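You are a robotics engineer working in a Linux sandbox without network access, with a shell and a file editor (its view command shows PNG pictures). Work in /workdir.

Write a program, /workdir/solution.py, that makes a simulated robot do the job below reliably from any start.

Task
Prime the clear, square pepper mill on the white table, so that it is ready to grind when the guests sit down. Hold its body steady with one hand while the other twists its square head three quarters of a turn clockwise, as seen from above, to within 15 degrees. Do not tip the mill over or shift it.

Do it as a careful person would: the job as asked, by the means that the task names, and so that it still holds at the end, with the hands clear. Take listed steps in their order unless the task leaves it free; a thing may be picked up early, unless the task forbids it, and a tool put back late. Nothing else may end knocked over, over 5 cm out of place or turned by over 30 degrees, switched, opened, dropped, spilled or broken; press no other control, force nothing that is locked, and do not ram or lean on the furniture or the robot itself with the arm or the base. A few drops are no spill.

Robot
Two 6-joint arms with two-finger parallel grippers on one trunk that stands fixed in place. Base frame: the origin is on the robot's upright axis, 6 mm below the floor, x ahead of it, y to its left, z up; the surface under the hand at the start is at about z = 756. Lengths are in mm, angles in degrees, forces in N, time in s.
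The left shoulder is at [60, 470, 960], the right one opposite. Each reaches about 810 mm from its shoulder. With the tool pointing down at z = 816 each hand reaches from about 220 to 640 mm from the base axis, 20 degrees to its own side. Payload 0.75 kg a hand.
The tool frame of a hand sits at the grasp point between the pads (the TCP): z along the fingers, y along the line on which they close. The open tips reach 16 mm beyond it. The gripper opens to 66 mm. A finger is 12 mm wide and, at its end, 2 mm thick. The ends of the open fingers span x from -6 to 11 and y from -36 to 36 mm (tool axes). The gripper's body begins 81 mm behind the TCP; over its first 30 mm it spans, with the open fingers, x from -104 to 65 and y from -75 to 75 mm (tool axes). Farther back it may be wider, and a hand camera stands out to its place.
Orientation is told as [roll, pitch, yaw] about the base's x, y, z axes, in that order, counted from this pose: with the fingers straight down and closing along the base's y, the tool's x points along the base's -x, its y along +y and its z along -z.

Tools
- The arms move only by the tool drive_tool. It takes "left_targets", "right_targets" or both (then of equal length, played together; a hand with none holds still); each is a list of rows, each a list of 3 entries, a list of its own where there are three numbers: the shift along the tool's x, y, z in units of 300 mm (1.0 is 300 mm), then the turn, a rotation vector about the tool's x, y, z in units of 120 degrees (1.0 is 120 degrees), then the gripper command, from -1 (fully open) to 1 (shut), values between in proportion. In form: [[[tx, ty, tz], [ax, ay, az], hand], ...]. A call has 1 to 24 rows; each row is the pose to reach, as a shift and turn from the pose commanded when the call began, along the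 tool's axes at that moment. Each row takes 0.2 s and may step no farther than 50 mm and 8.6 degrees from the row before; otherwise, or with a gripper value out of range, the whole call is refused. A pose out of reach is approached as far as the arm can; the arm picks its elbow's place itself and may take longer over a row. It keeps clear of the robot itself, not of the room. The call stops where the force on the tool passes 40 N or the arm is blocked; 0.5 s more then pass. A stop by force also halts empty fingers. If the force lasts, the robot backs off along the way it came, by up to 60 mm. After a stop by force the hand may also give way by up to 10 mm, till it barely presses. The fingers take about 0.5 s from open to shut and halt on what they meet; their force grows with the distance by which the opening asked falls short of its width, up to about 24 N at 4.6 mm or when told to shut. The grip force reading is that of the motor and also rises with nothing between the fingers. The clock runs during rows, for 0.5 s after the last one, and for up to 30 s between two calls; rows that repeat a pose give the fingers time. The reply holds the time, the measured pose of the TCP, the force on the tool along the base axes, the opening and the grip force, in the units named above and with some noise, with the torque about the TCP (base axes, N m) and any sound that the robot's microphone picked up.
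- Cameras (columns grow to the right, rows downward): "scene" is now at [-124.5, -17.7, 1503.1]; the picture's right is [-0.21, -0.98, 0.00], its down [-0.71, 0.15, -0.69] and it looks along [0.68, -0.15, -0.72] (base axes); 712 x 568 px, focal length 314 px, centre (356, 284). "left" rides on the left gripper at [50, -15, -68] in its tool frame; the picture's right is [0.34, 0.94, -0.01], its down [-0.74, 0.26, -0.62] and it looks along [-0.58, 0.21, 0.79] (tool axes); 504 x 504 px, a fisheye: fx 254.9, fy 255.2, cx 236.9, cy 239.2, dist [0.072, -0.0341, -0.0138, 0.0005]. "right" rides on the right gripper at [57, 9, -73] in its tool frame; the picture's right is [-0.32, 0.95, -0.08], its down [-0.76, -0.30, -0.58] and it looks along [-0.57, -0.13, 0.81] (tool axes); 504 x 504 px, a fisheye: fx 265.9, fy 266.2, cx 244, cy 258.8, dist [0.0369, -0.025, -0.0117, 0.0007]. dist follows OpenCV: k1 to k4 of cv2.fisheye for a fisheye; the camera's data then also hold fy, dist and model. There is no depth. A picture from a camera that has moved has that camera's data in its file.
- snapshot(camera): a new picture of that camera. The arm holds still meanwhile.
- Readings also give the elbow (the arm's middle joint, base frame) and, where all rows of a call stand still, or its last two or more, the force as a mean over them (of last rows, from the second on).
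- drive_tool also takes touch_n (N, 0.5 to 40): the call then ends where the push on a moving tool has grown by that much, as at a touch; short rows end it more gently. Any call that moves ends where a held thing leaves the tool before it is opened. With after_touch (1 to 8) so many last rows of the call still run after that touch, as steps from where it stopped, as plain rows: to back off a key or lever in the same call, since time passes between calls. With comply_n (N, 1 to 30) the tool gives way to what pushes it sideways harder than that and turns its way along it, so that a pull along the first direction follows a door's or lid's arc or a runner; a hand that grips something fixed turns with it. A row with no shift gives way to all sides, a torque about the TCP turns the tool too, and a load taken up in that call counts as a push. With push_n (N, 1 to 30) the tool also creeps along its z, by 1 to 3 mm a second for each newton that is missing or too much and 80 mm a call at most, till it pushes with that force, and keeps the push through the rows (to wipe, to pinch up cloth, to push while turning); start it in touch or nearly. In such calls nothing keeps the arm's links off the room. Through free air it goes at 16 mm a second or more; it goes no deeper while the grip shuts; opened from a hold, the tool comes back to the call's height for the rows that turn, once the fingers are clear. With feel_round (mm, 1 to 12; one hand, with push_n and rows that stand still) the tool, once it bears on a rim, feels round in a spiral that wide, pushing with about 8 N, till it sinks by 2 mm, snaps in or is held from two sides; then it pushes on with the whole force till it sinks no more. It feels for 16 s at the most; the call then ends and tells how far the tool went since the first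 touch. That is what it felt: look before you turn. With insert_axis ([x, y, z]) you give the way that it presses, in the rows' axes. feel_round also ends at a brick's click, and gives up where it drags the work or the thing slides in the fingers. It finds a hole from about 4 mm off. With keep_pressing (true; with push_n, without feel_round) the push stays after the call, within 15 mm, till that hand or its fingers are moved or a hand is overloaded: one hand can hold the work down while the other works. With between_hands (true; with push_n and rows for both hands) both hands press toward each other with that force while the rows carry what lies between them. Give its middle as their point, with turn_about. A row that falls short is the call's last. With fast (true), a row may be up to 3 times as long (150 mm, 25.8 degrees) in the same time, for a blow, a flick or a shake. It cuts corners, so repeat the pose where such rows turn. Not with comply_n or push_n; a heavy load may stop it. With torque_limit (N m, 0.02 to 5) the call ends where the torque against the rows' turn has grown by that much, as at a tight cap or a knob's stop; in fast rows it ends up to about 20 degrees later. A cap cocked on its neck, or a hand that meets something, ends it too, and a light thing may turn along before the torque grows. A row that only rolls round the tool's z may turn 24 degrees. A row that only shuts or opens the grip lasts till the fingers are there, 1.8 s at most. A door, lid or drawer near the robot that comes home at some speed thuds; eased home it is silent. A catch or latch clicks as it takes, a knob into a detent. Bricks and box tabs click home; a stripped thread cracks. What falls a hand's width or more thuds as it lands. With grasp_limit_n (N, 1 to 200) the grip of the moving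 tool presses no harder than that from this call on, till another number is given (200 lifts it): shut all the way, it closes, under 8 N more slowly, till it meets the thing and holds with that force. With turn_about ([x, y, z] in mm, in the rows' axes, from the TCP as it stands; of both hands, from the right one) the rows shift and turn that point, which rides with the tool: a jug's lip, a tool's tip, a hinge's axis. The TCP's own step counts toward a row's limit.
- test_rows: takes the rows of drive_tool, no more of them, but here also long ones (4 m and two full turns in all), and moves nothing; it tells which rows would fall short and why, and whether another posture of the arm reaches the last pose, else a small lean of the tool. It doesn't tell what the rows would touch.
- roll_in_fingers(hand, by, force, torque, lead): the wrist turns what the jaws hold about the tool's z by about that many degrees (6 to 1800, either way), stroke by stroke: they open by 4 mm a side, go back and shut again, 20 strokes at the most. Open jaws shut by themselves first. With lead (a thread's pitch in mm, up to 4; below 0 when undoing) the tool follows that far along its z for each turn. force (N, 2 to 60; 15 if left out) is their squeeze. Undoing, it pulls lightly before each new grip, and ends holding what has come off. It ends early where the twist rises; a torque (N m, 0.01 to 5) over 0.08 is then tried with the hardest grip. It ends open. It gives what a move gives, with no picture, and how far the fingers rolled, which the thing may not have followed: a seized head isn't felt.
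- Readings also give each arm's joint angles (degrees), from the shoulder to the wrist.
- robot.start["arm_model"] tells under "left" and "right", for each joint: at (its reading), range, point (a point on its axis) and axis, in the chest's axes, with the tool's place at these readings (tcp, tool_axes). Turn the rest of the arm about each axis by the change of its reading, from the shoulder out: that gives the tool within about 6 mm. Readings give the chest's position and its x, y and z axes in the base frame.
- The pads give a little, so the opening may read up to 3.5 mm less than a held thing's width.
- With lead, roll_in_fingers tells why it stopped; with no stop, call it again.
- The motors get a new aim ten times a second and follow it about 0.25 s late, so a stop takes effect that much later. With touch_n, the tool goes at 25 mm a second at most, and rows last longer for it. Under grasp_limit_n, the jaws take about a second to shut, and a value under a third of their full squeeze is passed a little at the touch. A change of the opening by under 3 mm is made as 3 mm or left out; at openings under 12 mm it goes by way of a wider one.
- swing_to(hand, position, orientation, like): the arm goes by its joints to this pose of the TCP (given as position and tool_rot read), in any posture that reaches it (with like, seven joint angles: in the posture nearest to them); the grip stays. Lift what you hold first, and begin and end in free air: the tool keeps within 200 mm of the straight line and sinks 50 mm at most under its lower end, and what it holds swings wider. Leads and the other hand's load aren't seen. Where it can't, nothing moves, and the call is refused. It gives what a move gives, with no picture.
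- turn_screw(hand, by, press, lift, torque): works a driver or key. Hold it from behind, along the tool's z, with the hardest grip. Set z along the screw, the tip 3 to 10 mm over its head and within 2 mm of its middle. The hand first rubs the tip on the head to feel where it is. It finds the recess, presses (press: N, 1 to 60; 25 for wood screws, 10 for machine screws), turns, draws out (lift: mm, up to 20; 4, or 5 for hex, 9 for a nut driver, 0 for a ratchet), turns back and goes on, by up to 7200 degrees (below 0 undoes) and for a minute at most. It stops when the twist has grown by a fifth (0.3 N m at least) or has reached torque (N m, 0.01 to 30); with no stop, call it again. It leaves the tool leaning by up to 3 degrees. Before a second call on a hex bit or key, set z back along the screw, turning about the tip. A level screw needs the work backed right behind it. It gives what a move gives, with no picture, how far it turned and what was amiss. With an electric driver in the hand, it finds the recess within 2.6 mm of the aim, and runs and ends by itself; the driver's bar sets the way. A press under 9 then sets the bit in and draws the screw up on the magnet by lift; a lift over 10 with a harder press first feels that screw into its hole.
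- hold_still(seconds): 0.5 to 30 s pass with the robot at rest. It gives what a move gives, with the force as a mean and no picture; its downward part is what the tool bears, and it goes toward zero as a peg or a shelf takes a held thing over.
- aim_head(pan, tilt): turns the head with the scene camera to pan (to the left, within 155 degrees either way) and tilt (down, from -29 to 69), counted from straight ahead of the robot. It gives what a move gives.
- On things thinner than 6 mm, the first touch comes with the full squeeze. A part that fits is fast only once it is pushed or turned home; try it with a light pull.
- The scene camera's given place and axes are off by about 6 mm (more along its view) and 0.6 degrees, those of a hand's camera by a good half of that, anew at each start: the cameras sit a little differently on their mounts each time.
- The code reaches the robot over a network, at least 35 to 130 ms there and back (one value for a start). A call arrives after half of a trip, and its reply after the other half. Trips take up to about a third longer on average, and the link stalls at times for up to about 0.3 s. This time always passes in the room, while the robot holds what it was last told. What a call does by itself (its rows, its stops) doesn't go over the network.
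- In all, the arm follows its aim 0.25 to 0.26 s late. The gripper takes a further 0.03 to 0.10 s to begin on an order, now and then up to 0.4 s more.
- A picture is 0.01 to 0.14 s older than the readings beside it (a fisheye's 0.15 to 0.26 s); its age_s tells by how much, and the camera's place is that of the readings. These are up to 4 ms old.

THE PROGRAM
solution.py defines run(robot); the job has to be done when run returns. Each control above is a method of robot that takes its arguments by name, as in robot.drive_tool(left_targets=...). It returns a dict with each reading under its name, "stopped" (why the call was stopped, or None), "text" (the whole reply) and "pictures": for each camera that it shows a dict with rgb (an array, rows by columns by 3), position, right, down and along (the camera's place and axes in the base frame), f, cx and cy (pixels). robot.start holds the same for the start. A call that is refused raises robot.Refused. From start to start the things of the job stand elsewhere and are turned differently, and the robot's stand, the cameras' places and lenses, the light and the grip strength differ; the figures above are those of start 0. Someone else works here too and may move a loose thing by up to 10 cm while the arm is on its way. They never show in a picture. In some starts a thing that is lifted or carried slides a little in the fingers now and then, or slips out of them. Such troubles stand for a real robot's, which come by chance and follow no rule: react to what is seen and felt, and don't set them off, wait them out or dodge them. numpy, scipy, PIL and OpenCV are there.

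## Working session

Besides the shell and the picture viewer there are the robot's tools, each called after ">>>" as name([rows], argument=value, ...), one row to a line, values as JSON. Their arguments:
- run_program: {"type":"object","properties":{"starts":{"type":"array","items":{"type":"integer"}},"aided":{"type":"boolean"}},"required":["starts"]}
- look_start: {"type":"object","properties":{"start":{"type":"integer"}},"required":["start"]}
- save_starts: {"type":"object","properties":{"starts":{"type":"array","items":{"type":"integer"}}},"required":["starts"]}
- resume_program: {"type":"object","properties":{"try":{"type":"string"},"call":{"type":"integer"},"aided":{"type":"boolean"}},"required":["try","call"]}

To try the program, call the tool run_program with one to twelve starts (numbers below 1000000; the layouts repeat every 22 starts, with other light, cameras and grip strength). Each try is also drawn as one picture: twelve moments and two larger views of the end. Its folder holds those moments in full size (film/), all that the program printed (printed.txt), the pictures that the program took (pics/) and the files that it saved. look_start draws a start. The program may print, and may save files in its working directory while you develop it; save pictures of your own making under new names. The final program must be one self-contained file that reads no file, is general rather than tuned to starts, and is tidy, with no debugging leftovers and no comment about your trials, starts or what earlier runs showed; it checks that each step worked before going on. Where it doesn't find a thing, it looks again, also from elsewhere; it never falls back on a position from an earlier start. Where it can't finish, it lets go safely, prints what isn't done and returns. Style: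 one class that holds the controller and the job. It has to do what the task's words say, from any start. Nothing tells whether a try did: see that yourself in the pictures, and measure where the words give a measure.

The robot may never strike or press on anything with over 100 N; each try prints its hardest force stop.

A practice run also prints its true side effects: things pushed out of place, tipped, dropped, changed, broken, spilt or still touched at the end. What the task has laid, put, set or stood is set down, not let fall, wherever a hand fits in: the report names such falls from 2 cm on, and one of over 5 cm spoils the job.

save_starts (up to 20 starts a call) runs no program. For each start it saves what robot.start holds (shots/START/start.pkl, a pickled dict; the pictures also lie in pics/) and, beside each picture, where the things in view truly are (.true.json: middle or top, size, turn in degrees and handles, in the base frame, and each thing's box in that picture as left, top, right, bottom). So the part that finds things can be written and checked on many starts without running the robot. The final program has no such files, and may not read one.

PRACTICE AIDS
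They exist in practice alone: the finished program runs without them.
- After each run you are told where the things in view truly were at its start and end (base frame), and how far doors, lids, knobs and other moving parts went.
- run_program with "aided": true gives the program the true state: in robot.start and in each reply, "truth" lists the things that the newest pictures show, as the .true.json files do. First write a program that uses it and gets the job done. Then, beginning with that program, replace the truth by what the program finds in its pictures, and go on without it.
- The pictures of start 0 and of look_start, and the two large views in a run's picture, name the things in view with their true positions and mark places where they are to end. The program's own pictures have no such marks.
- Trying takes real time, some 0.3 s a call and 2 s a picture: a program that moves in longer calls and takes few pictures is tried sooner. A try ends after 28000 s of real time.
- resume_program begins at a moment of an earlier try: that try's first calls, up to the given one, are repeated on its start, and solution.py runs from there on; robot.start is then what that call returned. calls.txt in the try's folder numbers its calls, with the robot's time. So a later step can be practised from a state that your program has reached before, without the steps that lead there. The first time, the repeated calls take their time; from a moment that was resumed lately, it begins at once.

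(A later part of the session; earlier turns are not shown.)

```bash
cd /workdir && cat dev/main.py
```

```text
"""Prime the square pepper mill: one hand holds its body, the other turns its head.

The head is turned in strokes about the mill's axis, with a new grip for each. As the
motor readings miss the hands' true places, a Kalman filter learns the arms' errors along
with the mill's pose from every picture of the mill. Lengths in mm, angles in degrees.
"""
from types import SimpleNamespace

import cv2
import numpy as np
from scipy.ndimage import gaussian_filter1d, map_coordinates
from scipy.spatial import cKDTree
from scipy.spatial.transform import Rotation

TURN = 270.0                    # clockwise, seen from above
TOLERANCE = 15.0
HANDS = ("left", "right")
UP = np.array([0.0, 0.0, 1.0])
FINGERS_DOWN = np.diag([-1.0, 1.0, -1.0])
OPEN, SHUT = -1.0, 1.0
TABLE_HEIGHT = 756.0            # roughly; where the search begins

# The mill, from its foot: a clear body and head, a dark core on a steel ring, a knob.
HALF_WIDTH, ROUNDING = 25.0, 3.0
BODY_TOP, HEAD_BOTTOM, HEAD_TOP, KNOB_TOP = 125.0, 127.0, 158.0, 174.0
CORE_RADIUS, CORE_BOTTOM, CORE_TOP = 16.0, 18.0, 108.0
MIDDLE = 65.0                   # height of the point that the mill's pose refers to
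YAWS = np.arange(0.0, 90.0)

# The arms. A moving joint trails its command by LAG (when falling, when rising).
JOINTS = [0, 1, 3, 4, 5, 6]
LAG = np.array([[-0.25, -1.6, -1.0, -0.3, -0.5, -0.3], [0.25, 1.0, 0.4, 0.3, 0.2, 0.3]])
FULL_MOMENT = np.array([1.0, 610.0, 360.0, 60.0, 70.0, 9.0])    # of the arm's weight, kg mm
FINGER_OUTLINE = np.array([[-17.6, 37.8, -25], [-3.1, 33.8, 16], [7.5, 34, 16], [12.5, 50.5, -15]])

# The filter's state: the mill's shift and turn, then for each arm the joints' zero
# errors, their sag under the full moment, and the camera's shift and turn on its bracket.
ARM_STATE = {"left": 6, "right": 24}
ARM_MEAN = np.r_[np.zeros(6), 0, 0.6, 0.4, 0.3, 0.3, 0, np.zeros(6)]
ARM_SPREAD = np.r_[1.3, 1.3, 1.3, 3.5, 2.5, 2.5, 0.01, 0.4, 0.4, 0.6, 0.6, 0.3, 3.5, 3.5, 4, 0.5, 0.5, 0.5]
SAMPLES = 7                     # points along one piece of an edge


def unit(v):
    return v / np.linalg.norm(v, axis=-1, keepdims=True)


def rot(vector):
    return cv2.Rodrigues(np.radians(np.asarray(vector, float)))[0]


def rotvec(matrix):
    return np.degrees(Rotation.from_matrix(matrix).as_rotvec())


def wrap(angle, period=360.0):
    return (angle + period / 2) % period - period / 2


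def bearing(v):
    return np.degrees(np.arctan2(v[1], v[0]))


def moved(pose, step):
    """A pose (place, axes) after a shift and a turn, both along the base's axes."""
    return pose[0] + step[:3], rot(step[3:6]) @ pose[1]


def difference(pose, other):
    return np.r_[pose[0] - other[0], rotvec(pose[1] @ other[1].T)]


def block(xs, ys, zs):
    return np.array([[x, y, z] for z in zs for y in ys for x in xs], float)


class MillPrimer:
    """The controller and the job."""

    class Lost(Exception):
        """The mill isn't where it was taken to be."""

    class Failed(Exception):
        """The job can't go on."""

    def __init__(self, robot):
        self.robot = robot
        self.reading = robot.start
        self.random = np.random.default_rng(0)
        self.arms = {hand: self.make_arm(hand) for hand in HANDS}
        self.read(robot.start)
        self.anchor = self.state = self.cov = self.yaw_votes = None
        self.hold = self.twist = self.home = None
        self.head_start = self.turned = 0.0

    # ------------------------------------------------------------------ kinematics

    def make_arm(self, hand):
        start = self.robot.start
        model = start["arm_model"][hand]
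        chest = np.array(start["chest position"])
        place, axes = self.read_pose(hand)
        return SimpleNamespace(
            at=np.array(model["at"])[JOINTS], limits=np.array(model["range"])[JOINTS],
            points=np.array(model["point"])[JOINTS] + chest, axes=unit(np.array(model["axis"])[JOINTS]),
            tool=(place, axes), camera=axes.T @ (start["pictures"][hand]["position"] - place),
            q=np.array(model["at"])[JOINTS], command=(place, axes), grip=OPEN,
            lags=LAG.copy(), lag=LAG.mean(0))

    def read_pose(self, hand):
        turn = Rotation.from_euler("xyz", self.reading[hand + "_tool_rot"], degrees=True)
        return np.array(self.reading[hand + "_position"], float), turn.as_matrix() @ FINGERS_DOWN

    def read(self, reply):
        """Take in a reply. The tool's pose tells the joints more finely than their readings do."""
        self.reading = reply
        for hand, arm in self.arms.items():
            rough = np.array(reply[hand + "_joint angles"], float)[JOINTS]
            arm.q = rough + self.joint_step(hand, rough, self.read_pose(hand), damping=400)[0]

    def chain(self, hand, q):
        """The tool's pose, and the joints' points and axes, at these joint angles."""
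        arm = self.arms[hand]
        turn, shift, points, axes = np.eye(3), np.zeros(3), [], []
        for point, axis, angle in zip(arm.points, arm.axes, q - arm.at):
            points.append(turn @ point + shift)
            axes.append(turn @ axis)
            turn = turn @ rot(axis * angle)
            shift = points[-1] - turn @ point
        return (turn @ arm.tool[0] + shift, turn @ arm.tool[1]), np.array(points), np.array(axes)

    def joint_step(self, hand, q, goal, damping=25):
        """One damped Newton step toward a pose, and how far off that pose is."""
        pose, points, axes = self.chain(hand, q)
        error = difference(goal, pose) * np.repeat([1, np.radians(200)], 3)
        jac = np.c_[np.cross(axes, pose[0] - points), 200 * axes].T
        step = np.degrees(np.linalg.solve(jac.T @ jac + damping * np.eye(6), jac.T @ error))
        return step, np.linalg.norm(error)

    def true_joints(self, hand, q, state):
        errors = ARM_MEAN if state is None else state[ARM_STATE[hand]:]
        (place, tool), points, axes = self.chain(hand, q)
        moment = np.zeros(6)
        for mass, centre, n in ((0.8, (points[1] + points[2]) / 2, 2), (0.75, (points[2] + points[4]) / 2, 3),
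                                (0.9, place + tool @ [-10, 0, -110], 6)):
            lever = centre - points[:n]
            moment[:n] += mass * (lever[:, 0] * axes[:n, 1] - lever[:, 1] * axes[:n, 0])
        return q + errors[:6] + errors[6:12] * moment / FULL_MOMENT

    def true_pose(self, hand):
        return self.chain(hand, self.true_joints(hand, self.arms[hand].q, self.state))[0]

    def joints_for(self, hand, pose, q):
        """Motor angles near q that truly bring the tool to a pose; None if there are none."""
        q = np.array(q, float)
        for _ in range(40):
            step, error = self.joint_step(hand, self.true_joints(hand, q, self.state), pose)
            if error < 0.2:
                limits = self.arms[hand].limits
                return q if np.all((q > limits[:, 0]) & (q < limits[:, 1])) else None
            q += step * min(1, 20 / np.abs(step).max())
        return None

    def posture(self, hand, pose):
        """Motor angles for a pose, with the elbow up and the wrist least wound up."""
        arm = self.arms[hand]
        wrist = pose[0] - 200 * pose[1][:, 2]
        swing = wrap(bearing(wrist - arm.points[1]) - bearing(arm.points[4] - arm.points[1]))
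        waist = arm.at[0] + swing * arm.axes[0, 2]
        found = [self.joints_for(hand, pose, [waist, 35, 80, 0, bend, 0]) for bend in (60, -60)]
        found = [q for q in found if q is not None]
        found += [np.r_[q[:3], wrap(q[3] + 180), -q[4], wrap(q[5] + 180)] for q in found]
        if not found:
            return None
        return self.joints_for(hand, pose, min(found, key=lambda q: abs(q[3]) + abs(q[5])))

    def hand_parts(self, hand, opening=66.0):
        """The hand as convex parts of eight corners each, in its tool frame."""
        finger = np.r_[block((-24, 16), (36, 68), (-55,)), block((-4, 8), (33, 36), (16,))]
        side = [finger, block((-24, 18), (36, 68), (-81, -55))]
        side = [part - [0, (66 - opening) / 2, 0] for part in side]
        return side + [part * [1, -1, 1] for part in side] + [
            block((-26, 20), (-75, 75), (-105, -81)),
            block((-35, 25), (-27, 27), (-225, -105)),
            block((-65, -30), (-20, 20), (-135, -110)),
            block((-22, 22), (-22, 22), (-24, 1)) @ rot([0, 25, 0]).T + [-83, 0, -104],
            block((-11, 11), (-11, 11), (-20, 2)) + self.arms[hand].camera]

    def hand_cloud(self, hand):
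        """Points that fill the hand, in its tool frame."""
        clouds = []
        for part in self.hand_parts(hand):
            corners = part.reshape(2, 2, 2, 3)
            counts = [int(np.abs(np.diff(corners, axis=k)).max() / 8) + 2 for k in range(3)]
            blends = [np.linspace([1, 0], [0, 1], n) for n in counts]
            clouds.append(np.einsum("ai,bj,ck,ijkx->abcx", *blends, corners).reshape(-1, 3))
        return np.concatenate(clouds)

    # ---------------------------------------------------------------------- motion

    def send(self, hand, poses):
        """Command a series of poses, in as many rows and calls as that takes."""
        arm = self.arms[hand]
        way, last = [], arm.command
        for pose in poses:
            step = difference(pose, last)
            n = int(max(np.linalg.norm(step[:3]) / 48, np.linalg.norm(step[3:]) / 8.3)) + 1
            way += [moved(last, step * k / n) for k in range(1, n + 1)]
            last = pose
        for first in range(0, len(way), 24):
            part = way[first:first + 24]
            axes = arm.command[1]
            steps = [difference(pose, arm.command) for pose in part]
            rows = [[(s[:3] @ axes / 300).tolist(), (s[3:] @ axes / 120).tolist(), arm.grip] for s in steps]
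            self.read(self.robot.drive_tool(**{hand + "_targets": rows}))
            arm.command = part[-1]
            if self.reading["stopped"]:
                arm.command = self.read_pose(hand)
                print(self.reading['text'][:600]) #DBG
                raise self.Failed(f"the {hand} arm was stopped ({self.reading['stopped']})")

    def follow(self, hand, poses):
        """Take the true tool through poses, leading each joint by what its friction holds back."""
        arm = self.arms[hand]
        q, commands, run = arm.q, [], np.zeros(6)
        for pose in poses:
            goal = self.joints_for(hand, pose, q)
            if goal is None:
                raise self.Failed(f"the {hand} arm can't reach far enough")
            step, q = goal - q, goal
            run = np.where(run * step > 0, run + step, step)
            edge = np.where(step > 0, arm.lags[1], arm.lags[0])
            arm.lag = arm.lag + (edge - arm.lag) * np.minimum(1, np.abs(step) / 0.08)
            commands.append(self.chain(hand, q + arm.lag)[0])
        self.send(hand, commands + commands[-1:])
        dbg_move(self, hand, q, run, poses[-1]) #DBG
        if arm.grip == OPEN:
            for joint in np.flatnonzero(np.abs(run) > 0.15):
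                arm.lags[int(run[joint] > 0), joint] += 0.6 * np.clip(q[joint] - arm.q[joint], -0.6, 0.6)

    def move(self, hand, goal, stride=15.0):
        """Go straight to a pose."""
        start = self.true_pose(hand)
        step = difference(goal, start)
        n = int(max(np.linalg.norm(step[:3]) / stride, np.linalg.norm(step[3:]) / 4)) + 1
        self.follow(hand, [moved(start, step * k / n) for k in range(1, n + 1)])

    def settle(self, hand, goal):
        """Trim the tool's pose; returns what is left of the error."""
        for tries_left in range(3, -1, -1):
            error = difference(goal, self.true_pose(hand))
            if not tries_left or np.abs(error).max() < 1.2:
                return error
            self.move(hand, goal)

    def swing(self, hand, pose, like=None):
        """Go by the joints to a pose in free air."""
        arm = self.arms[hand]
        q = self.posture(hand, pose) if like is None else self.joints_for(hand, pose, like)
        if q is None:
            raise self.Failed(f"the {hand} arm can't reach far enough")
        place, axes = self.chain(hand, q)[0]
        angles = Rotation.from_matrix(axes @ FINGERS_DOWN).as_euler("xyz", degrees=True)
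        run = q - arm.q #DBG
        self.read(self.robot.swing_to(hand=hand, position=place.tolist(), orientation=angles.tolist(),
                                      like=np.insert(q, 2, 0).tolist()))
        arm.command, arm.lag = (place, axes), q - arm.q
        dbg_move(self, hand, q, run, pose, 'swing') #DBG
        if self.reading["stopped"]:
            arm.command = self.read_pose(hand)
            raise self.Failed(f"the {hand} arm was stopped ({self.reading['stopped']})")

    def set_grip(self, hand, grip):
        """Open or shut the fingers, with each joint resting midway in its friction."""
        arm = self.arms[hand]
        arm.grip, arm.lag = grip, arm.lags.mean(0)
        self.send(hand, [self.chain(hand, arm.q + arm.lag)[0]] * 4)
        dbg_move(self, hand, arm.q, arm.q * 0, self.true_pose(hand), 'grip') #DBG
        return self.reading[hand + "_grip_width"]

    # -------------------------------------------------------------------- pictures

    def picture(self, camera):
        return self.prepared(self.robot.snapshot(camera=camera)["pictures"][camera])

    @staticmethod
    def prepared(shot):
        grey = cv2.GaussianBlur(np.asarray(shot["rgb"], np.float32) @ np.float32([0.3, 0.59, 0.11]), (0, 0), 0.6)
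        usable = np.zeros(grey.shape, np.uint8)
        usable[3:-3, 3:-3] = 1
        if shot.get("dist") is not None:
            rows, cols = np.indices(grey.shape)
            usable[np.hypot(cols - shot["cx"], rows - shot["cy"]) > 1.03 * shot["f"]] = 0
        return SimpleNamespace(
            grey=grey, log=np.log(grey + 12), usable=usable, place=np.array(shot["position"], float),
            axes=np.array([shot["right"], shot["down"], shot["along"]]).T, dist=shot.get("dist"),
            rgb=shot["rgb"], #DBG
            focal=np.array([shot["f"], shot.get("fy", shot["f"])]), centre=np.array([shot["cx"], shot["cy"]]) - 0.5)

    @staticmethod
    def project(pic, points):
        local = (points - pic.place) @ pic.axes
        if pic.dist is None:
            return pic.centre + pic.focal * local[..., :2] / np.maximum(local[..., 2:], 1)
        radius = np.linalg.norm(local[..., :2], axis=-1, keepdims=True) + 1e-9
        angle = np.arctan2(radius, local[..., 2:])
        bent = angle * np.polyval(np.r_[pic.dist[::-1], 1], angle ** 2)
        return pic.centre + pic.focal * local[..., :2] * bent / radius

    @staticmethod
    def pixel(image, at):
        index = np.clip(np.rint(at), 0, [image.shape[1] - 1, image.shape[0] - 1]).astype(int)
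        return image[index[..., 1], index[..., 0]]

    def as_seen(self, hand, pose, state):
        """Where a true pose appears to be, going by the place that is given for a hand's camera."""
        arm = self.arms[hand]
< truncated lines 319-572 >
...:
            return self.as_seen(hand, moved(self.anchor, state[:6]), state)

        guess = view(self.state)
        steps = 0.01 * np.eye(len(self.state))
        return guess, np.array([difference(view(self.state + step), guess) for step in steps]).T / 0.01

    def sight_fingers(self, hand, pic):
        """Learn where the camera sits on its hand from the open fingers' outline."""
        pieces = np.concatenate([
            self.line(a + 0.1 * (b - a), b + 0.1 * (a - b), n)
            for outline in (FINGER_OUTLINE[::-1], FINGER_OUTLINE * [1, -1, 1])
            for a, b, n in zip(outline, outline[1:], (4, 2, 4))])
        place, axes = self.read_pose(hand)
        normals = self.edge_marks(pic, pieces @ axes.T + place, np.ones(len(pieces), bool))[0]
        shifts = block(*[np.arange(-11, 12)] * 3)
        at = self.project(pic, (pieces[:, SAMPLES // 2] + shifts[:, None]) @ axes.T + place)
        score = sum(np.clip(self.pixel(pic.log, at + gap * normals) - self.pixel(pic.log, at - gap * normals),
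                            -0.2, 0.6).mean(1) for gap in (2, 5)) / 2
        if score.max() < 0.42:
            return
        pose = (place + axes @ shifts[score.argmax()], axes)
        match = self.match(pic, pose, [(piece, 0.1) for piece in pieces], len(pieces))
        prior = np.diag([0.1] * 3 + [1e4] * 3)
        step, _ = self.align(match, prior, np.zeros(6), np.zeros(6), (4, 3, 2, 1.5))
        jac = np.eye(len(self.state))[ARM_STATE[hand] + 12:][:3]
        shift = (place - pose[0] - step[:3]) @ axes
        print('fingers', hand, shift, score.max()) #DBG
        self.correct(jac, shift - jac @ self.state, np.diag([1.2, 0.7, 1.5]) ** 2)

    def look(self, hand, pic=None):
        """Find the mill with a hand's camera and learn from that; returns the picture and the pose in it."""
        pic = pic or self.picture(hand)
        guess, jac = self.expected(hand)
        self.mask_hands(pic, hand, guess)
        cov = jac @ self.cov @ jac.T
        search = 2 * cov + np.diag([4, 4, 4, 1.5, 1.5, 0]) ** 2
        search[5], search[:, 5], search[5, 5] = 0, 0, 8 ** 2
        untouched = self.home is None
        yaws = np.arange(-42, 45, 6) if untouched else (-6, 0, 6)
        fits = self.fit_mill(pic, guess, search, yaws, self.head_start if untouched else None)
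        if not fits:
            dbg_look(self, hand, pic, guess, None, None, None) #DBG
            raise self.Lost(f"the {hand} camera doesn't show the mill")
        turns = np.array([wrap(rotvec(guess[1].T @ pose[1])[2], 90) for _, pose, _ in fits])
        merits = np.array([fit[0] for fit in fits])
        if untouched:
            apart = wrap(YAWS[:, None] - bearing(self.mill()[1][:, 0]) - turns, 90)
            self.yaw_votes += np.maximum((merits - (apart / 5) ** 2).max(1), np.median(merits))
        _, pose, info = fits[np.argmax(merits - turns ** 2 / (2 * cov[5, 5] + 8))]
        noise = 2 * np.linalg.inv(info + 1e-4 * np.eye(6)) + np.diag([0.6, 0.6, 0.6, 0.35, 0.35, 0.8]) ** 2
        miss = difference(pose, guess)
        surprise = miss @ np.linalg.solve(cov + noise, miss)
        dbg_look(self, hand, pic, guess, pose, surprise, (merits[0], turns[0])) #DBG
        if miss[:3] @ np.linalg.solve((cov + noise)[:3, :3] + np.eye(3), miss[:3]) > 25:
            raise self.Lost("the mill has moved")
        self.correct(jac, miss, noise * max(1, surprise / 15))
        return pic, pose

    def head_angle(self, pic, pose, near, span):
        """The head's turn on the body (anticlockwise) within span of near, and how clearly it shows."""
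        eye = (pic.place - pose[0]) @ pose[1] + MIDDLE * UP
        steps = self.random.normal(size=(150, 6)) * [0.7, 0.7, 0.7, 0, 0, 0]
        angles = near + np.arange(-45, 45, 1.5)
        merits = []
        for angle in angles:
            edges = self.box_edges(eye, HEAD_BOTTOM, HEAD_TOP, angle)
            match = self.match(pic, pose, [(piece - MIDDLE * UP, vague) for piece, vague in edges], 0)
            merits.append(self.support(match, steps).max())
        merits = gaussian_filter1d(merits, 1, mode="wrap")
        best = np.argmax(merits * (np.abs(angles - near) <= span))
        print('   head near %.1f -> %.1f  clear %.1f  global %.1f' % (near, angles[best], merits[best] - np.median(merits), angles[merits.argmax()])) #DBG
        return angles[best], merits[best] - np.median(merits)

    # ------------------------------------------------------------- finding the mill

    def spot(self, pic):
        """The mill's middle in a picture of the scene camera, or None."""
        places = block(np.arange(-300, 1000, 6), np.arange(-1400, 1400, 6), (TABLE_HEIGHT + MIDDLE,))
        across = unit(np.cross(places - pic.place, UP))
        at = self.project(pic, places - 15 * UP + np.array([0, -30, 30])[:, None, None] * across)
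        shade = self.pixel(pic.log, at)
        white = np.quantile(pic.log, 0.97) - 0.7
        beside = shade[1:].min(0)
        places = places[self.pixel(pic.usable, at).all(0) & (beside > shade[0] + 0.35) & (beside > white)]
        if not len(places):
            return None
        places = (places[:, None] + block((-1.5, 1.5), (-1.5, 1.5), (0,))).reshape(-1, 3)
        score = sum(self.core_score(pic, places, UP, gap) for gap in (5, 9)) / 2
        dbg_spot(self, places, score) #DBG
        return places[score.argmax()] if score.max() > 0.38 else None

    def find_mill(self, pic=None):
        """Find the mill with the scene camera, turning the head about if need be."""
        pic = pic or self.picture("scene")
        for aim in ((0, 48), (-45, 40), (45, 40), (-85, 35), (85, 35), None):
            middle = self.spot(pic)
            if middle is not None:
                self.begin_estimate(middle, pic.place)
                return
            if aim:
                self.read(self.robot.aim_head(pan=aim[0], tilt=aim[1]))
                pic = self.picture("scene")
        raise self.Lost("the scene camera doesn't show the mill")

    def outward(self, hand):
        """The bearing from a shoulder to the mill."""
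        return bearing(self.mill()[0] - self.arms[hand].points[1])

    def survey(self):
        """Look down on the mill with both hands, to learn how it is turned."""
        for hand in HANDS:
            if np.linalg.norm(self.mill()[0] - self.arms[hand].points[1]) > 850:
                raise self.Failed(f"the mill stands beyond the {hand} arm's reach and may not be shifted")
        for hand in HANDS:
            toward = rot(UP * self.outward(hand))
            self.swing(hand, (self.mill()[0] + toward @ [-150, 0, 185], toward @ rot([0, -20, 0]) @ FINGERS_DOWN))
        pics = {hand: self.picture(hand) for hand in HANDS}
        for hand in HANDS:
            self.sight_fingers(hand, pics[hand])
        before = self.anchor, self.state.copy(), self.cov.copy()
        for hand in HANDS:
            self.look(hand, pics[hand])
        yaw = YAWS[self.yaw_votes.argmax()]
        self.anchor, self.state, self.cov = (before[0][0], rot(UP * yaw)), before[1], before[2]
        self.cov[5, 5] = 6 ** 2
        self.yaw_votes[:] = 0
        for hand in HANDS:
            self.look(hand, pics[hand])

    # -------------------------------------------------------------------- planning

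    def aim(self, role, heading, back=0.0, lift=0.0):
        """A hand's pose for its grip, turned by heading about the mill's axis and drawn back."""
        middle, axes = self.mill()
        tool = axes @ rot(UP * heading) @ rot([0, role.dip - 90, 0]) @ FINGERS_DOWN
        return middle + (role.height + lift - MIDDLE) * axes[:, 2] - (role.short + back) * tool[:, 2], tool

    def ease(self, hand, q):
        """How far an arm is from its full stretch and its joints' ends, in mm or the like."""
        if q is None:
            return -np.inf
        points = self.chain(hand, q)[1]
        links = np.linalg.norm(points[[2, 4, 4]] - points[[1, 2, 1]], axis=1)
        limits = self.arms[hand].limits
        return min(links @ [1, 1, -1] - 5, 3 * (np.abs(q[:, None] - limits).min() - 1.5))

    def holds(self, hand):
        """The ways in which a hand can hold the body."""
        yaw = bearing(self.mill()[1][:, 0])
        for heading in (0, 90, 180, 270):
            if abs(wrap(yaw + heading - self.outward(hand))) > 80:
                continue
            for dip, height in ((22, 66), (15, 74), (8, 82)):
                role = SimpleNamespace(hand=hand, heading=heading, dip=dip, height=height, short=5)
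                role.q = self.posture(hand, self.aim(role, heading))
                role.ease = self.ease(hand, role.q)
                if role.ease > 0:
                    yield role

    def twists(self, hand):
        """The quarter circles through which a hand can carry the head."""
        straight = wrap(self.outward(hand) - bearing(self.mill()[1][:, 0]))
        headings = 5 * (round(straight / 5) + np.arange(-18, 19))
        for dip in (60, 52, 45, 38, 32, 15, 5):
            role = SimpleNamespace(hand=hand, dip=dip, height=143, short=6)
            joints = {18: self.posture(hand, self.aim(role, headings[18]))}
            for i in [*range(19, 37), *range(17, -1, -1)]:
                last = joints[i - 1 if i > 18 else i + 1]
                joints[i] = None if last is None else self.joints_for(hand, self.aim(role, headings[i]), last)
            eases = [self.ease(hand, joints[i]) for i in range(37)]
            for i in range(19):
                ease = min(eases[i:i + 19])
                if ease > 0 and abs(joints[18][4]) > 8:
                    yield SimpleNamespace(**vars(role), end=headings[i], q=joints[i], ease=ease,
                                          bend=abs(joints[18][4]))

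    def plan(self):
        """Share the work between the hands so that both reach well and keep clear of each other."""
        plans = []
        for holder, twister in (HANDS, HANDS[::-1]):
            tree, cloud = cKDTree(self.hand_cloud(holder)), self.hand_cloud(twister)
            twists = list(self.twists(twister))
            for hold in self.holds(holder):
                place, axes = self.aim(hold, hold.heading)
                gaps = {}
                for twist in twists:
                    if (hold.heading - twist.end) % 360 <= 90:
                        continue
                    heading = min(twist.end, twist.end + 90, key=lambda h: abs(wrap(h - hold.heading)))
                    if (twist.dip, heading) not in gaps:
                        pose = self.aim(twist, heading)
                        points = (cloud @ pose[1].T + pose[0] - place) @ axes
                        gaps[twist.dip, heading] = min(tree.query(points, distance_upper_bound=50)[0].min(), 50)
                    gap = gaps[twist.dip, heading]
                    if gap > 10:
                        cost = (30 / (gap - 8) + 10 / hold.ease + 15 / twist.ease + 8 / (twist.bend - 5)
                                + 0.3 * (twist.end % 90 != 0) - 0.01 * hold.dip)
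                        plans.append((cost, hold, twist))
                        plans[-1] += (gap,) #DBG
        if not plans:
            raise self.Failed("the hands can't both get at the mill where it stands")
        dbg_plan(self, plans) #DBG
        self.hold, self.twist = min(plans, key=lambda plan: plan[0])[1:3]

    # --------------------------------------------------------------------- the job

    def heading(self, role):
        """A hand's present heading about the mill's axis, within half a turn of the strokes' middle."""
        across = self.true_pose(role.hand)[1][:, 1] @ self.mill()[1]
        return role.end + 45 + wrap(bearing(across) - 90 - role.end - 45)

    def circle(self, heading, back):
        """Take the open twisting hand round the mill to a heading."""
        twist = self.twist
        first = self.heading(twist)
        headings = np.linspace(first, heading, int(abs(heading - first) / 5) + 2)[1:]
        self.follow(twist.hand, [self.aim(twist, h, back) for h in headings])

    def take_hold(self):
        """Bring both hands up and grip the body. Whichever hand waits watches that the mill stays put."""
        hold, twist = self.hold, self.twist
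        self.swing(hold.hand, self.aim(hold, hold.heading, 150, 50), hold.q)
        self.look(twist.hand)
        self.look(hold.hand)
        self.move(hold.hand, self.aim(hold, hold.heading, 110, 10))
        self.look(hold.hand)
        self.swing(twist.hand, self.aim(twist, twist.end, 130, 20), twist.q)
        self.look(twist.hand)
        self.move(twist.hand, self.aim(twist, twist.end, 70))
        self.look(twist.hand)
        for heading in (twist.end + 45, twist.end + 90):
            self.circle(heading, 70)
            self.look(twist.hand)
        self.look(hold.hand)
        self.move(hold.hand, self.aim(hold, hold.heading, 55))
        self.look(twist.hand)
        self.look(hold.hand)
        self.home = self.mill()
        print('votes', YAWS[self.yaw_votes.argmax()], 'home', self.home[0], bearing(self.home[1][:, 0])) #DBG
        self.grip(hold, hold.heading)

    def grip(self, role, heading):
        """Slide the open fingers over the mill from close by and shut them."""
        self.move(role.hand, self.aim(role, heading, 42))
        self.settle(role.hand, self.aim(role, heading, 42))
        self.move(role.hand, self.aim(role, heading), 7)
        self.settle(role.hand, self.aim(role, heading))
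        width = self.set_grip(role.hand, SHUT)
        self.loosen()

    def stroke(self, first, last):
        twist = self.twist
        self.circle(first, 70)
        pic, pose = self.look(twist.hand)
        self.head_angle(pic, pose, -self.turned, 20)
        self.grip(twist, first)
        n = int(abs(last - first) / 3) + 1
        for part in np.array_split(np.linspace(first, last, n + 1)[1:], n // 8 + 1):
            self.follow(twist.hand, [self.aim(twist, h) for h in part])
        self.turned += first - self.heading(twist)
        self.set_grip(twist.hand, OPEN)
        self.draw_back(twist.hand, 70)
        pic, pose = self.look(twist.hand)
        self.head_angle(pic, pose, -self.turned, 20)

    def draw_back(self, hand, distance):
        place, axes = self.true_pose(hand)
        self.move(hand, (place - distance * axes[:, 2], axes), 8)

    def run(self):
        self.find_mill(self.prepared(self.robot.start["pictures"]["scene"]))
        self.survey()
        self.plan()
        self.take_hold()
        for _ in range(6):
            if self.turned > TURN - 4:
                break
            first = self.twist.end + 5 + (-self.turned - self.twist.end - 5) % 90
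            self.stroke(first, max(self.twist.end, first - (TURN - self.turned)))
        self.set_grip(self.hold.hand, OPEN)
        self.draw_back(self.hold.hand, 130)
        self.draw_back(self.twist.hand, 60)
        pic, pose = self.look(self.twist.hand)
        self.head_angle(pic, pose, -self.turned, 20)


def run(robot):
    MillPrimer(robot).run()
```

```bash
cd /workdir && cat dev/dbg.py dev/build.sh dev/offplan.py; ls dev runs shots
```

```text
# ---- development logging
import pickle, time, traceback
np.set_printoptions(suppress=True, linewidth=250, formatter={'float': lambda x: '%5.1f' % x})
LOOKS = []
def dbg_truth(s):
    t = {x['name']: x for x in (s.reading.get('truth') or [])}
    if 'pepper mill' not in t: return ''
    m = t['pepper mill']
    return 'MILL %s yaw %s tilt %s head %s' % ([int(v) for v in m['centre']], m['yaw'], m['tilt'], t.get('pepper mill head', {}).get('now'))
def dbg_move(s, hand, q, run, goal, tag='move'):
    r = s.reading
    print('%5s %s t%5.1f' % (tag, hand[0], r['t']), 'err', difference(s.true_pose(hand), goal), 'dq', s.arms[hand].q - q, ''.join('+' if x > .15 else '-' if x < -.15 else '.' for x in run),
          'w', r['left_grip_width'], r['right_grip_width'], 'F%3.0f' % np.linalg.norm(r[hand + '_force']), dbg_truth(s))
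def dbg_look(s, hand, pic, guess, pose, surprise, extra):
    LOOKS.append(dict(hand=hand, pic=dict(vars(pic), grey=None, log=None), guess=guess, pose=pose, turned=s.turned))
    if pose is None: print(' look', hand[0], 'LOST', s.dbg_core); return
    print(' look %s #%d' % (hand[0], len(LOOKS) - 1), 'miss', difference(pose, guess), 'surprise %.0f core %.2f %.2f merit %.1f at %.1f' % (surprise, *s.dbg_core, *extra),
          '' if s.home is None else difference(s.mill(), s.home) + difference(pose, guess))
def dbg_spot(s, places, score):
    b = places[score.argmax()]; far = np.linalg.norm(places - b, axis=1) > 80
    print(' spot', b, '%.2f next %.2f' % (score.max(), score[far].max() if far.any() else 0), len(places))
def dbg_plan(s, plans):
    c, h, t, gap = min(plans, key=lambda p: p[0]); yaw = bearing(s.mill()[1][:, 0])
    print('PLAN cost %.2f hold %s hd %.0f dip %d ease %.0f q %s | twist dip %d end %.0f (%d) ease %.0f bend %.0f gap %.0f' % (c, h.hand, wrap(h.heading + yaw), h.dip, h.ease, np.int32(h.q), t.dip, wrap(t.end + yaw), t.end % 90, t.ease, t.bend, gap))
def run(robot):
    job = MillPrimer(robot); t0 = time.process_time()
    try: job.run()
    except Exception: print(traceback.format_exc())
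    for h in HANDS:
        print(h, 'lags', job.arms[h].lags[0], job.arms[h].lags[1], 'cal', None if job.state is None else job.state[ARM_STATE[h]:][:18])
    print('cpu %.0f' % (time.process_time() - t0))
    pickle.dump(LOOKS, open('looks.pkl', 'wb'))
    print(('.' * 10 + '\n') * 1)
#!/bin/bash
cd /workdir
if [ "$1" = final ]; then grep -v '#DBG' dev/main.py > solution.py; else cat dev/main.py dev/dbg.py > solution.py; fi
cat dev/main.py dev/dbg.py > dev/sol_dbg.py
python3 -m py_compile solution.py
import sys,os,json; sys.path.insert(0,'/workdir/dev')
from sol_dbg import *
for i in sorted(map(int,os.listdir('/workdir/shots')))[:22]:
    s=pickle.load(open(f'/workdir/shots/{i}/start.pkl','rb'))
    t=json.load(open(f'/workdir/shots/{i}/pics/000_scene.true.json'))['things'][0]
    j=MillPrimer(SimpleNamespace(start=s)); pic=j.prepared(s['pictures']['scene'])
    true=np.r_[t['centre'][:2],t['foot_top_z'][0]+65]; t0=time.time()
    print(i,true[:2],end=' ')
    if sys.argv[1]=='spot': m=j.spot(pic); continue
    j.begin_estimate(true,pic.place); j.anchor=(true,rot(UP*t['yaw']))
    try: j.plan()
    except j.Failed as e: print(e)
dev:
base.py
build.sh
dbg.py
fit0.py
fit1.py
main.py
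offplan.py
sol_dbg.py
viz.py

runs:
003_start0
004_start0
004_start13
004_start6
004_start7

shots:
0
1
10
11
12
13
14
15
16
17
18
19
2
20
21
24
3
32
4
5
6
7
8
9
```

```bash
cd /workdir && sed -n 315,575p dev/main.py
```

```text
    def as_seen(self, hand, pose, state):
        """Where a true pose appears to be, going by the place that is given for a hand's camera."""
        arm = self.arms[hand]
        bracket = state[ARM_STATE[hand] + 12:][:6]
        place, axes = self.chain(hand, self.true_joints(hand, arm.q, state))[0]
        read_place, read_axes = self.read_pose(hand)
        turn = read_axes @ (axes @ rot(bracket[3:])).T
        lens = place + axes @ (arm.camera + bracket[:3])
        return read_place + read_axes @ arm.camera + turn @ (pose[0] - lens), turn @ pose[1]

    def mask_hands(self, pic, viewer, mill):
        """Rule out the pixels where a hand stands before the mill."""
        toward = unit((mill[0] - pic.place) * [1, 1, 0])
        for hand in HANDS:
            place, axes = self.as_seen(viewer, self.true_pose(hand), self.state)
            parts = self.hand_parts(hand, self.reading[hand + "_grip_width"])
            for part in parts[:4] if hand == viewer else parts:
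                corners = part @ axes.T + place
                if hand != viewer and (corners.mean(0) - mill[0]) @ toward > 0:
                    continue
                points = np.linspace(corners[:4], corners[4:], 6).reshape(-1, 3)
                points = points[unit(points - pic.place) @ pic.axes[:, 2] > 0.3]
                if len(points) > 2:
                    hull = cv2.convexHull(np.int32(self.project(pic, points)))
                    cv2.fillConvexPoly(pic.usable, hull, 0)
                    cv2.polylines(pic.usable, [hull], True, 0, 7)

    # ---------------------------------------------------------- fitting the outline

    def core_score(self, pic, middles, axis, gap):
        """How much each of these places looks like the mill's dark core, at most 0.6."""
        feet = middles - MIDDLE * axis
        height = ((pic.place - feet) @ axis)[:, None]
        front = pic.place - feet - height * axis
        distance = np.maximum(np.linalg.norm(front, axis=1, keepdims=True), 40)
        front = front / distance
        across = np.cross(axis, front)
        slope = np.clip((height - BODY_TOP) / (distance - HALF_WIDTH), 0, 2)
        dark_top = np.minimum(CORE_TOP, BODY_TOP - 27 * slope)     # seen through the head, the core is pale
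        cos = CORE_RADIUS / distance

        def upward(point):
            ray = unit(point - pic.place)
            return gap * unit(axis - (ray @ axis)[:, None] * ray)

        pairs = []
        for side in (-1, 1):
            normal = cos * front + side * np.sqrt(1 - cos ** 2) * across
            for share in np.linspace(0.06, 0.94, 8):
                point = feet + (CORE_BOTTOM + share * (dark_top - CORE_BOTTOM)) * axis + CORE_RADIUS * normal
                pairs.append((point - gap * normal, point + gap * normal))
        for angle in (-0.5, 0, 0.5):
            rim = CORE_RADIUS * (np.cos(angle) * front + np.sin(angle) * across)
            low = feet + CORE_BOTTOM * axis + rim
            high = feet + CORE_TOP * axis + np.where(height > CORE_TOP, -rim, rim)
            dark = high - axis * np.maximum(0, CORE_TOP - BODY_TOP + 48 * slope)
            pairs += [(low + upward(low), low - upward(low)), (dark - upward(dark), high + upward(high))]
        at = self.project(pic, np.array(pairs))
        inner, outer = self.pixel(pic.log, at).swapaxes(0, 1)
        seen = self.pixel(pic.usable, at).all(1)
        shade = (inner * seen).sum(0) / np.maximum(seen.sum(0), 1)
        score = np.clip(outer - inner, -0.2, 0.6) - np.clip(np.abs(inner - shade) - 0.15, 0, 0.6)
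        return (score * seen).sum(0) / (0.75 * seen.sum(0) + 0.25 * len(pairs))

    @staticmethod
    def line(start, end, pieces):
        share = (np.arange(pieces * SAMPLES)[:, None] + 0.5) / (pieces * SAMPLES)
        return (start + share * (end - start)).reshape(pieces, SAMPLES, 3)

    def core_edges(self, eye):
        """The core's outline as seen from eye, which is told from the mill's foot."""
        front, distance = np.arctan2(eye[1], eye[0]), np.hypot(eye[0], eye[1])
        span = np.arccos(CORE_RADIUS / distance)

        def rim(angle, z):
            return np.stack([CORE_RADIUS * np.cos(front + angle), CORE_RADIUS * np.sin(front + angle),
                             z + 0 * angle], -1)

        def arc(first, last, z):
            return rim(np.linspace(first, last, 3 * SAMPLES), z).reshape(3, SAMPLES, 3)

        edges = [self.line(rim(span, CORE_BOTTOM + 4), rim(span, CORE_TOP - 4), 8),
                 self.line(rim(-span, CORE_TOP - 4), rim(-span, CORE_BOTTOM + 4), 8),
                 arc(-0.7 * span, 0.7 * span, CORE_BOTTOM),
                 arc(np.pi - 1.2, np.pi + 1.2, CORE_TOP) if eye[2] > CORE_TOP
                 else arc(0.7 * span, -0.7 * span, CORE_TOP)]
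        return [(piece, 0.15) for edge in edges for piece in edge]

    def box_edges(self, eye, bottom, top, turn=0.0):
        """The edges of a rounded box that show from eye: pieces, each with how vague it is."""
        faces = np.array([[1, 0, 0], [0, 1, 0], [-1, 0, 0], [0, -1, 0]]) @ rot(UP * turn).T
        facing = faces @ eye > HALF_WIDTH
        flat = HALF_WIDTH - ROUNDING
        edges = []

        def add(start, end, outward, pieces, on_outline):
            normal = unit(np.cross(end - start, start - eye) if on_outline else outward)
            normal = normal * ROUNDING * np.sign(normal @ outward)
            edges.extend((piece, 0.35 if on_outline else 1.0)
                         for piece in self.line(start + normal, end + normal, pieces))

        for i in range(4):
            face, along = faces[i], faces[(i + 1) % 4]
            corner, half = flat * (face + along), (flat - 2) * along
            if facing[i] != facing[(i + 1) % 4]:
                add(corner + (bottom + 4) * UP, corner + (top - 4) * UP, corner, round((top - bottom) / 17), True)
            if facing[i] or eye[2] > top:
                centre = flat * face + (top - ROUNDING) * UP
                add(centre - half, centre + half, face + UP, 3, facing[i] != (eye[2] > top))
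            if facing[i] and bottom == 0:
                centre = flat * face + ROUNDING * UP
                add(centre - half, centre + half, face - UP, 3, True)
        return edges

    def edge_marks(self, pic, pieces, dark):
        """Look across each piece for edges: dark-to-light steps where dark is set, else any faint mark.

        Returns the pieces' normals in the picture, and the offsets and weights of their four best marks.
        """
        at = self.project(pic, pieces)
        along = at[:, -1] - at[:, 0]
        normals = unit(along[:, ::-1] * [-1, 1])
        offsets = np.arange(-10, 10.01, 0.25)
        grid = at[:, :, None] + offsets[:, None] * normals[:, None, None]
        profile = map_coordinates(pic.grey, [grid[..., 1], grid[..., 0]], order=1, mode="nearest").mean(1)
        slope = 4 * gaussian_filter1d(profile, 2, axis=1, order=1, mode="nearest")
        energy = gaussian_filter1d(np.hypot(slope, 1.1 * np.gradient(slope, 0.25, axis=1)), 2, axis=1)
        signal, offsets = np.where(dark[:, None], slope, energy)[:, 8:-8], offsets[8:-8]
        peak = (signal > np.roll(signal, 1, 1)) & (signal >= np.roll(signal, -1, 1))
        peak[:, [0, -1]] = False
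        step = np.clip((signal / (profile.max(1, keepdims=True) + 20) - 0.015) / 0.08, 0, 1)
        faint = 0.6 * np.clip((signal / (np.quantile(energy, 0.4, axis=1, keepdims=True) + 0.15) - 1.2) / 2, 0, 1)
        trust = self.pixel(pic.usable, at).all(1) * np.minimum(np.linalg.norm(along, axis=1) / 8, 1)
        weights = np.where(dark[:, None], step, faint) * peak * trust[:, None]
        best = np.argsort(-weights, 1)[:, :4]
        return normals, offsets[best], np.take_along_axis(weights, best, 1)

    def match(self, pic, pose, edges, dark_count):
        """The marks near edges that ride with a pose, and how a change of that pose moves the edges."""
        pieces = np.array([piece for piece, _ in edges])
        dark = np.arange(len(edges)) < dark_count
        normals, offsets, weights = self.edge_marks(pic, pieces @ pose[1].T + pose[0], dark)
        poses = [pose] + [moved(pose, step) for step in 0.01 * np.eye(6)]
        points = np.array([pieces[:, SAMPLES // 2] @ axes.T + place for place, axes in poses])
        at = self.project(pic, points)
        scale = pic.focal[0] / np.linalg.norm(points[0] - pic.place, axis=1)
        blur = np.hypot(np.where(dark, 0.3, 0.5), scale * [vague for _, vague in edges])
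        return SimpleNamespace(jac=((at[1:] - at[0]) * normals).sum(-1).T / 0.01,
                               offsets=offsets, weights=weights, blur=blur[:, None])

    def match_mill(self, pic, pose, clear=True, head=None):
        """Match the core; with clear also the body, and the head where its turn is given."""
        eye = (pic.place - pose[0]) @ pose[1] + MIDDLE * UP
        edges = self.core_edges(eye)
        if not clear and eye[2] - CORE_TOP > 0.3 * np.hypot(eye[0], eye[1]):
            edges = edges[:-3]
        dark_count = len(edges)
        if clear:
            edges += self.box_edges(eye, 0, BODY_TOP)
        if head is not None:
            edges += self.box_edges(eye, HEAD_BOTTOM, HEAD_TOP, head)
        return self.match(pic, pose, [(piece - MIDDLE * UP, vague) for piece, vague in edges], dark_count)

    @staticmethod
    def align(match, prior, off, step, widths):
        """The step that lays the edges on their marks, and the information that they give."""
        for width in widths:
            blur = match.blur * width
            miss = match.offsets - (match.jac @ step)[:, None]
            belief = match.weights * np.exp(-0.5 * (miss / (1.6 * blur)) ** 2)
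            belief = belief / (belief.sum(1, keepdims=True) + 0.15) / blur ** 2
            info = match.jac.T @ (match.jac * belief.sum(1, keepdims=True))
            step = step + np.linalg.solve(info + prior, match.jac.T @ (belief * miss).sum(1) - prior @ (off + step))
        return step, info

    @staticmethod
    def support(match, steps, width=1.0):
        """How much of the edges lies on marks after each of these steps."""
        miss = match.offsets - (steps @ match.jac.T)[..., None]
        return (match.weights * np.exp(-0.5 * (miss / (1.6 * width * match.blur)) ** 2)).max(-1).sum(-1)

    def fit_core(self, pic, guess, cov):
        """The mill's pose but for its yaw, near a guess; None if its core doesn't show there."""
        prior = np.linalg.inv(cov)
        best = (-1.0, guess)
        for spread in (1.5, 0.7, 0.3):
            around = best[1]
            for turn in self.random.multivariate_normal(np.zeros(3), cov[3:, 3:], 8) * [1, 1, 0] * min(spread, 1):
                axes = rot(turn) @ around[1]
                places = self.random.multivariate_normal(around[0], cov[:3, :3] * spread ** 2, 700)
                score = sum(self.core_score(pic, places, axes[:, 2], gap) for gap in (2.5, 5)) / 2
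                off = places - guess[0]
                score -= 0.002 * (off @ np.linalg.inv(cov[:3, :3]) * off).sum(1)
                if score.max() > best[0]:
                    best = (score.max(), (places[score.argmax()], axes))
        pose = best[1]
        for widths in ((8, 6, 4, 3), (4, 3, 2, 1.5)):
            match = self.match_mill(pic, pose, clear=False)
            step, info = self.align(match, prior, difference(pose, guess), np.zeros(6), widths)
            pose = moved(pose, step)
        self.dbg_core = (best[0], self.core_score(pic, pose[0][None], pose[1][:, 2], 2.5)[0]) #DBG
        if self.core_score(pic, pose[0][None], pose[1][:, 2], 2.5)[0] < 0.25:
            return None
        return pose, info

    def fit_mill(self, pic, guess, cov, yaws, head):
        """Fit the whole outline from each of these yaws: (support, pose, information), best first."""
        core = self.fit_core(pic, guess, cov)
        if core is None:
            return []
        prior = np.linalg.inv(cov)
        off = difference(core[0], guess) * [1, 1, 1, 1, 1, 0]
        scatter = np.linalg.inv(core[1] / 2 + prior + np.diag([0, 0, 0, 0, 0, 1 / 9]))
        fits = []
        for yaw in yaws:
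            pose = (core[0][0], core[0][1] @ rot(UP * yaw))
            match = self.match_mill(pic, pose, head=head)

            def merit(steps, width):
                return self.support(match, steps, width) - 0.15 * ((steps + off) @ prior * (steps + off)).sum(1)

            steps = self.random.multivariate_normal(np.zeros(6), scatter, 400, method="eigh")
            tries = [self.align(match, prior, off, step, (1.3, 1, 1, 1))
                     for step in steps[np.argsort(-merit(steps, 1.3))[:4]]]
            merits = merit(np.array([step for step, _ in tries]), 1.0)
            step, info = tries[merits.argmax()]
            fits.append((merits.max(), moved(pose, step), info))
        return sorted(fits, key=lambda fit: -fit[0])

    # ------------------------------------------------------------------ the filter

    def begin_estimate(self, middle, eye):
        """Start afresh from a place that was seen from eye."""
        self.anchor = (middle, np.eye(3))
        self.state = np.r_[np.zeros(6), ARM_MEAN, ARM_MEAN]
        self.cov = np.diag(np.r_[11, 11, 3, 0.1, 0.1, 60, ARM_SPREAD, ARM_SPREAD] ** 2)
        ray = (middle - eye) / (middle - eye)[2]
        self.cov[:3, :3] += 10 ** 2 * np.outer(ray, ray)
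        self.yaw_votes = np.zeros(len(YAWS))

    def mill(self):
        return moved(self.anchor, self.state[:6])

    def correct(self, jac, miss, noise):
        gain = self.cov @ jac.T @ np.linalg.inv(jac @ self.cov @ jac.T + noise)
        self.state = self.state + gain @ miss
        self.cov = self.cov - gain @ jac @ self.cov
        self.cov = (self.cov + self.cov.T) / 2
        self.anchor, self.state[:6] = self.mill(), 0

    def loosen(self):
        """Allow for the mill having given way to a hand."""
        self.cov[:6, :6] += np.diag([4, 4, 2, 2.5, 2.5, 3]) ** 2

    def expected(self, hand):
        """How the mill should appear to a hand, and how that changes with the state."""
        def view(state):
            return self.as_seen(hand, moved(self.anchor, state[:6]), state)

        guess = view(self.state)
        steps = 0.01 * np.eye(len(self.state))
```

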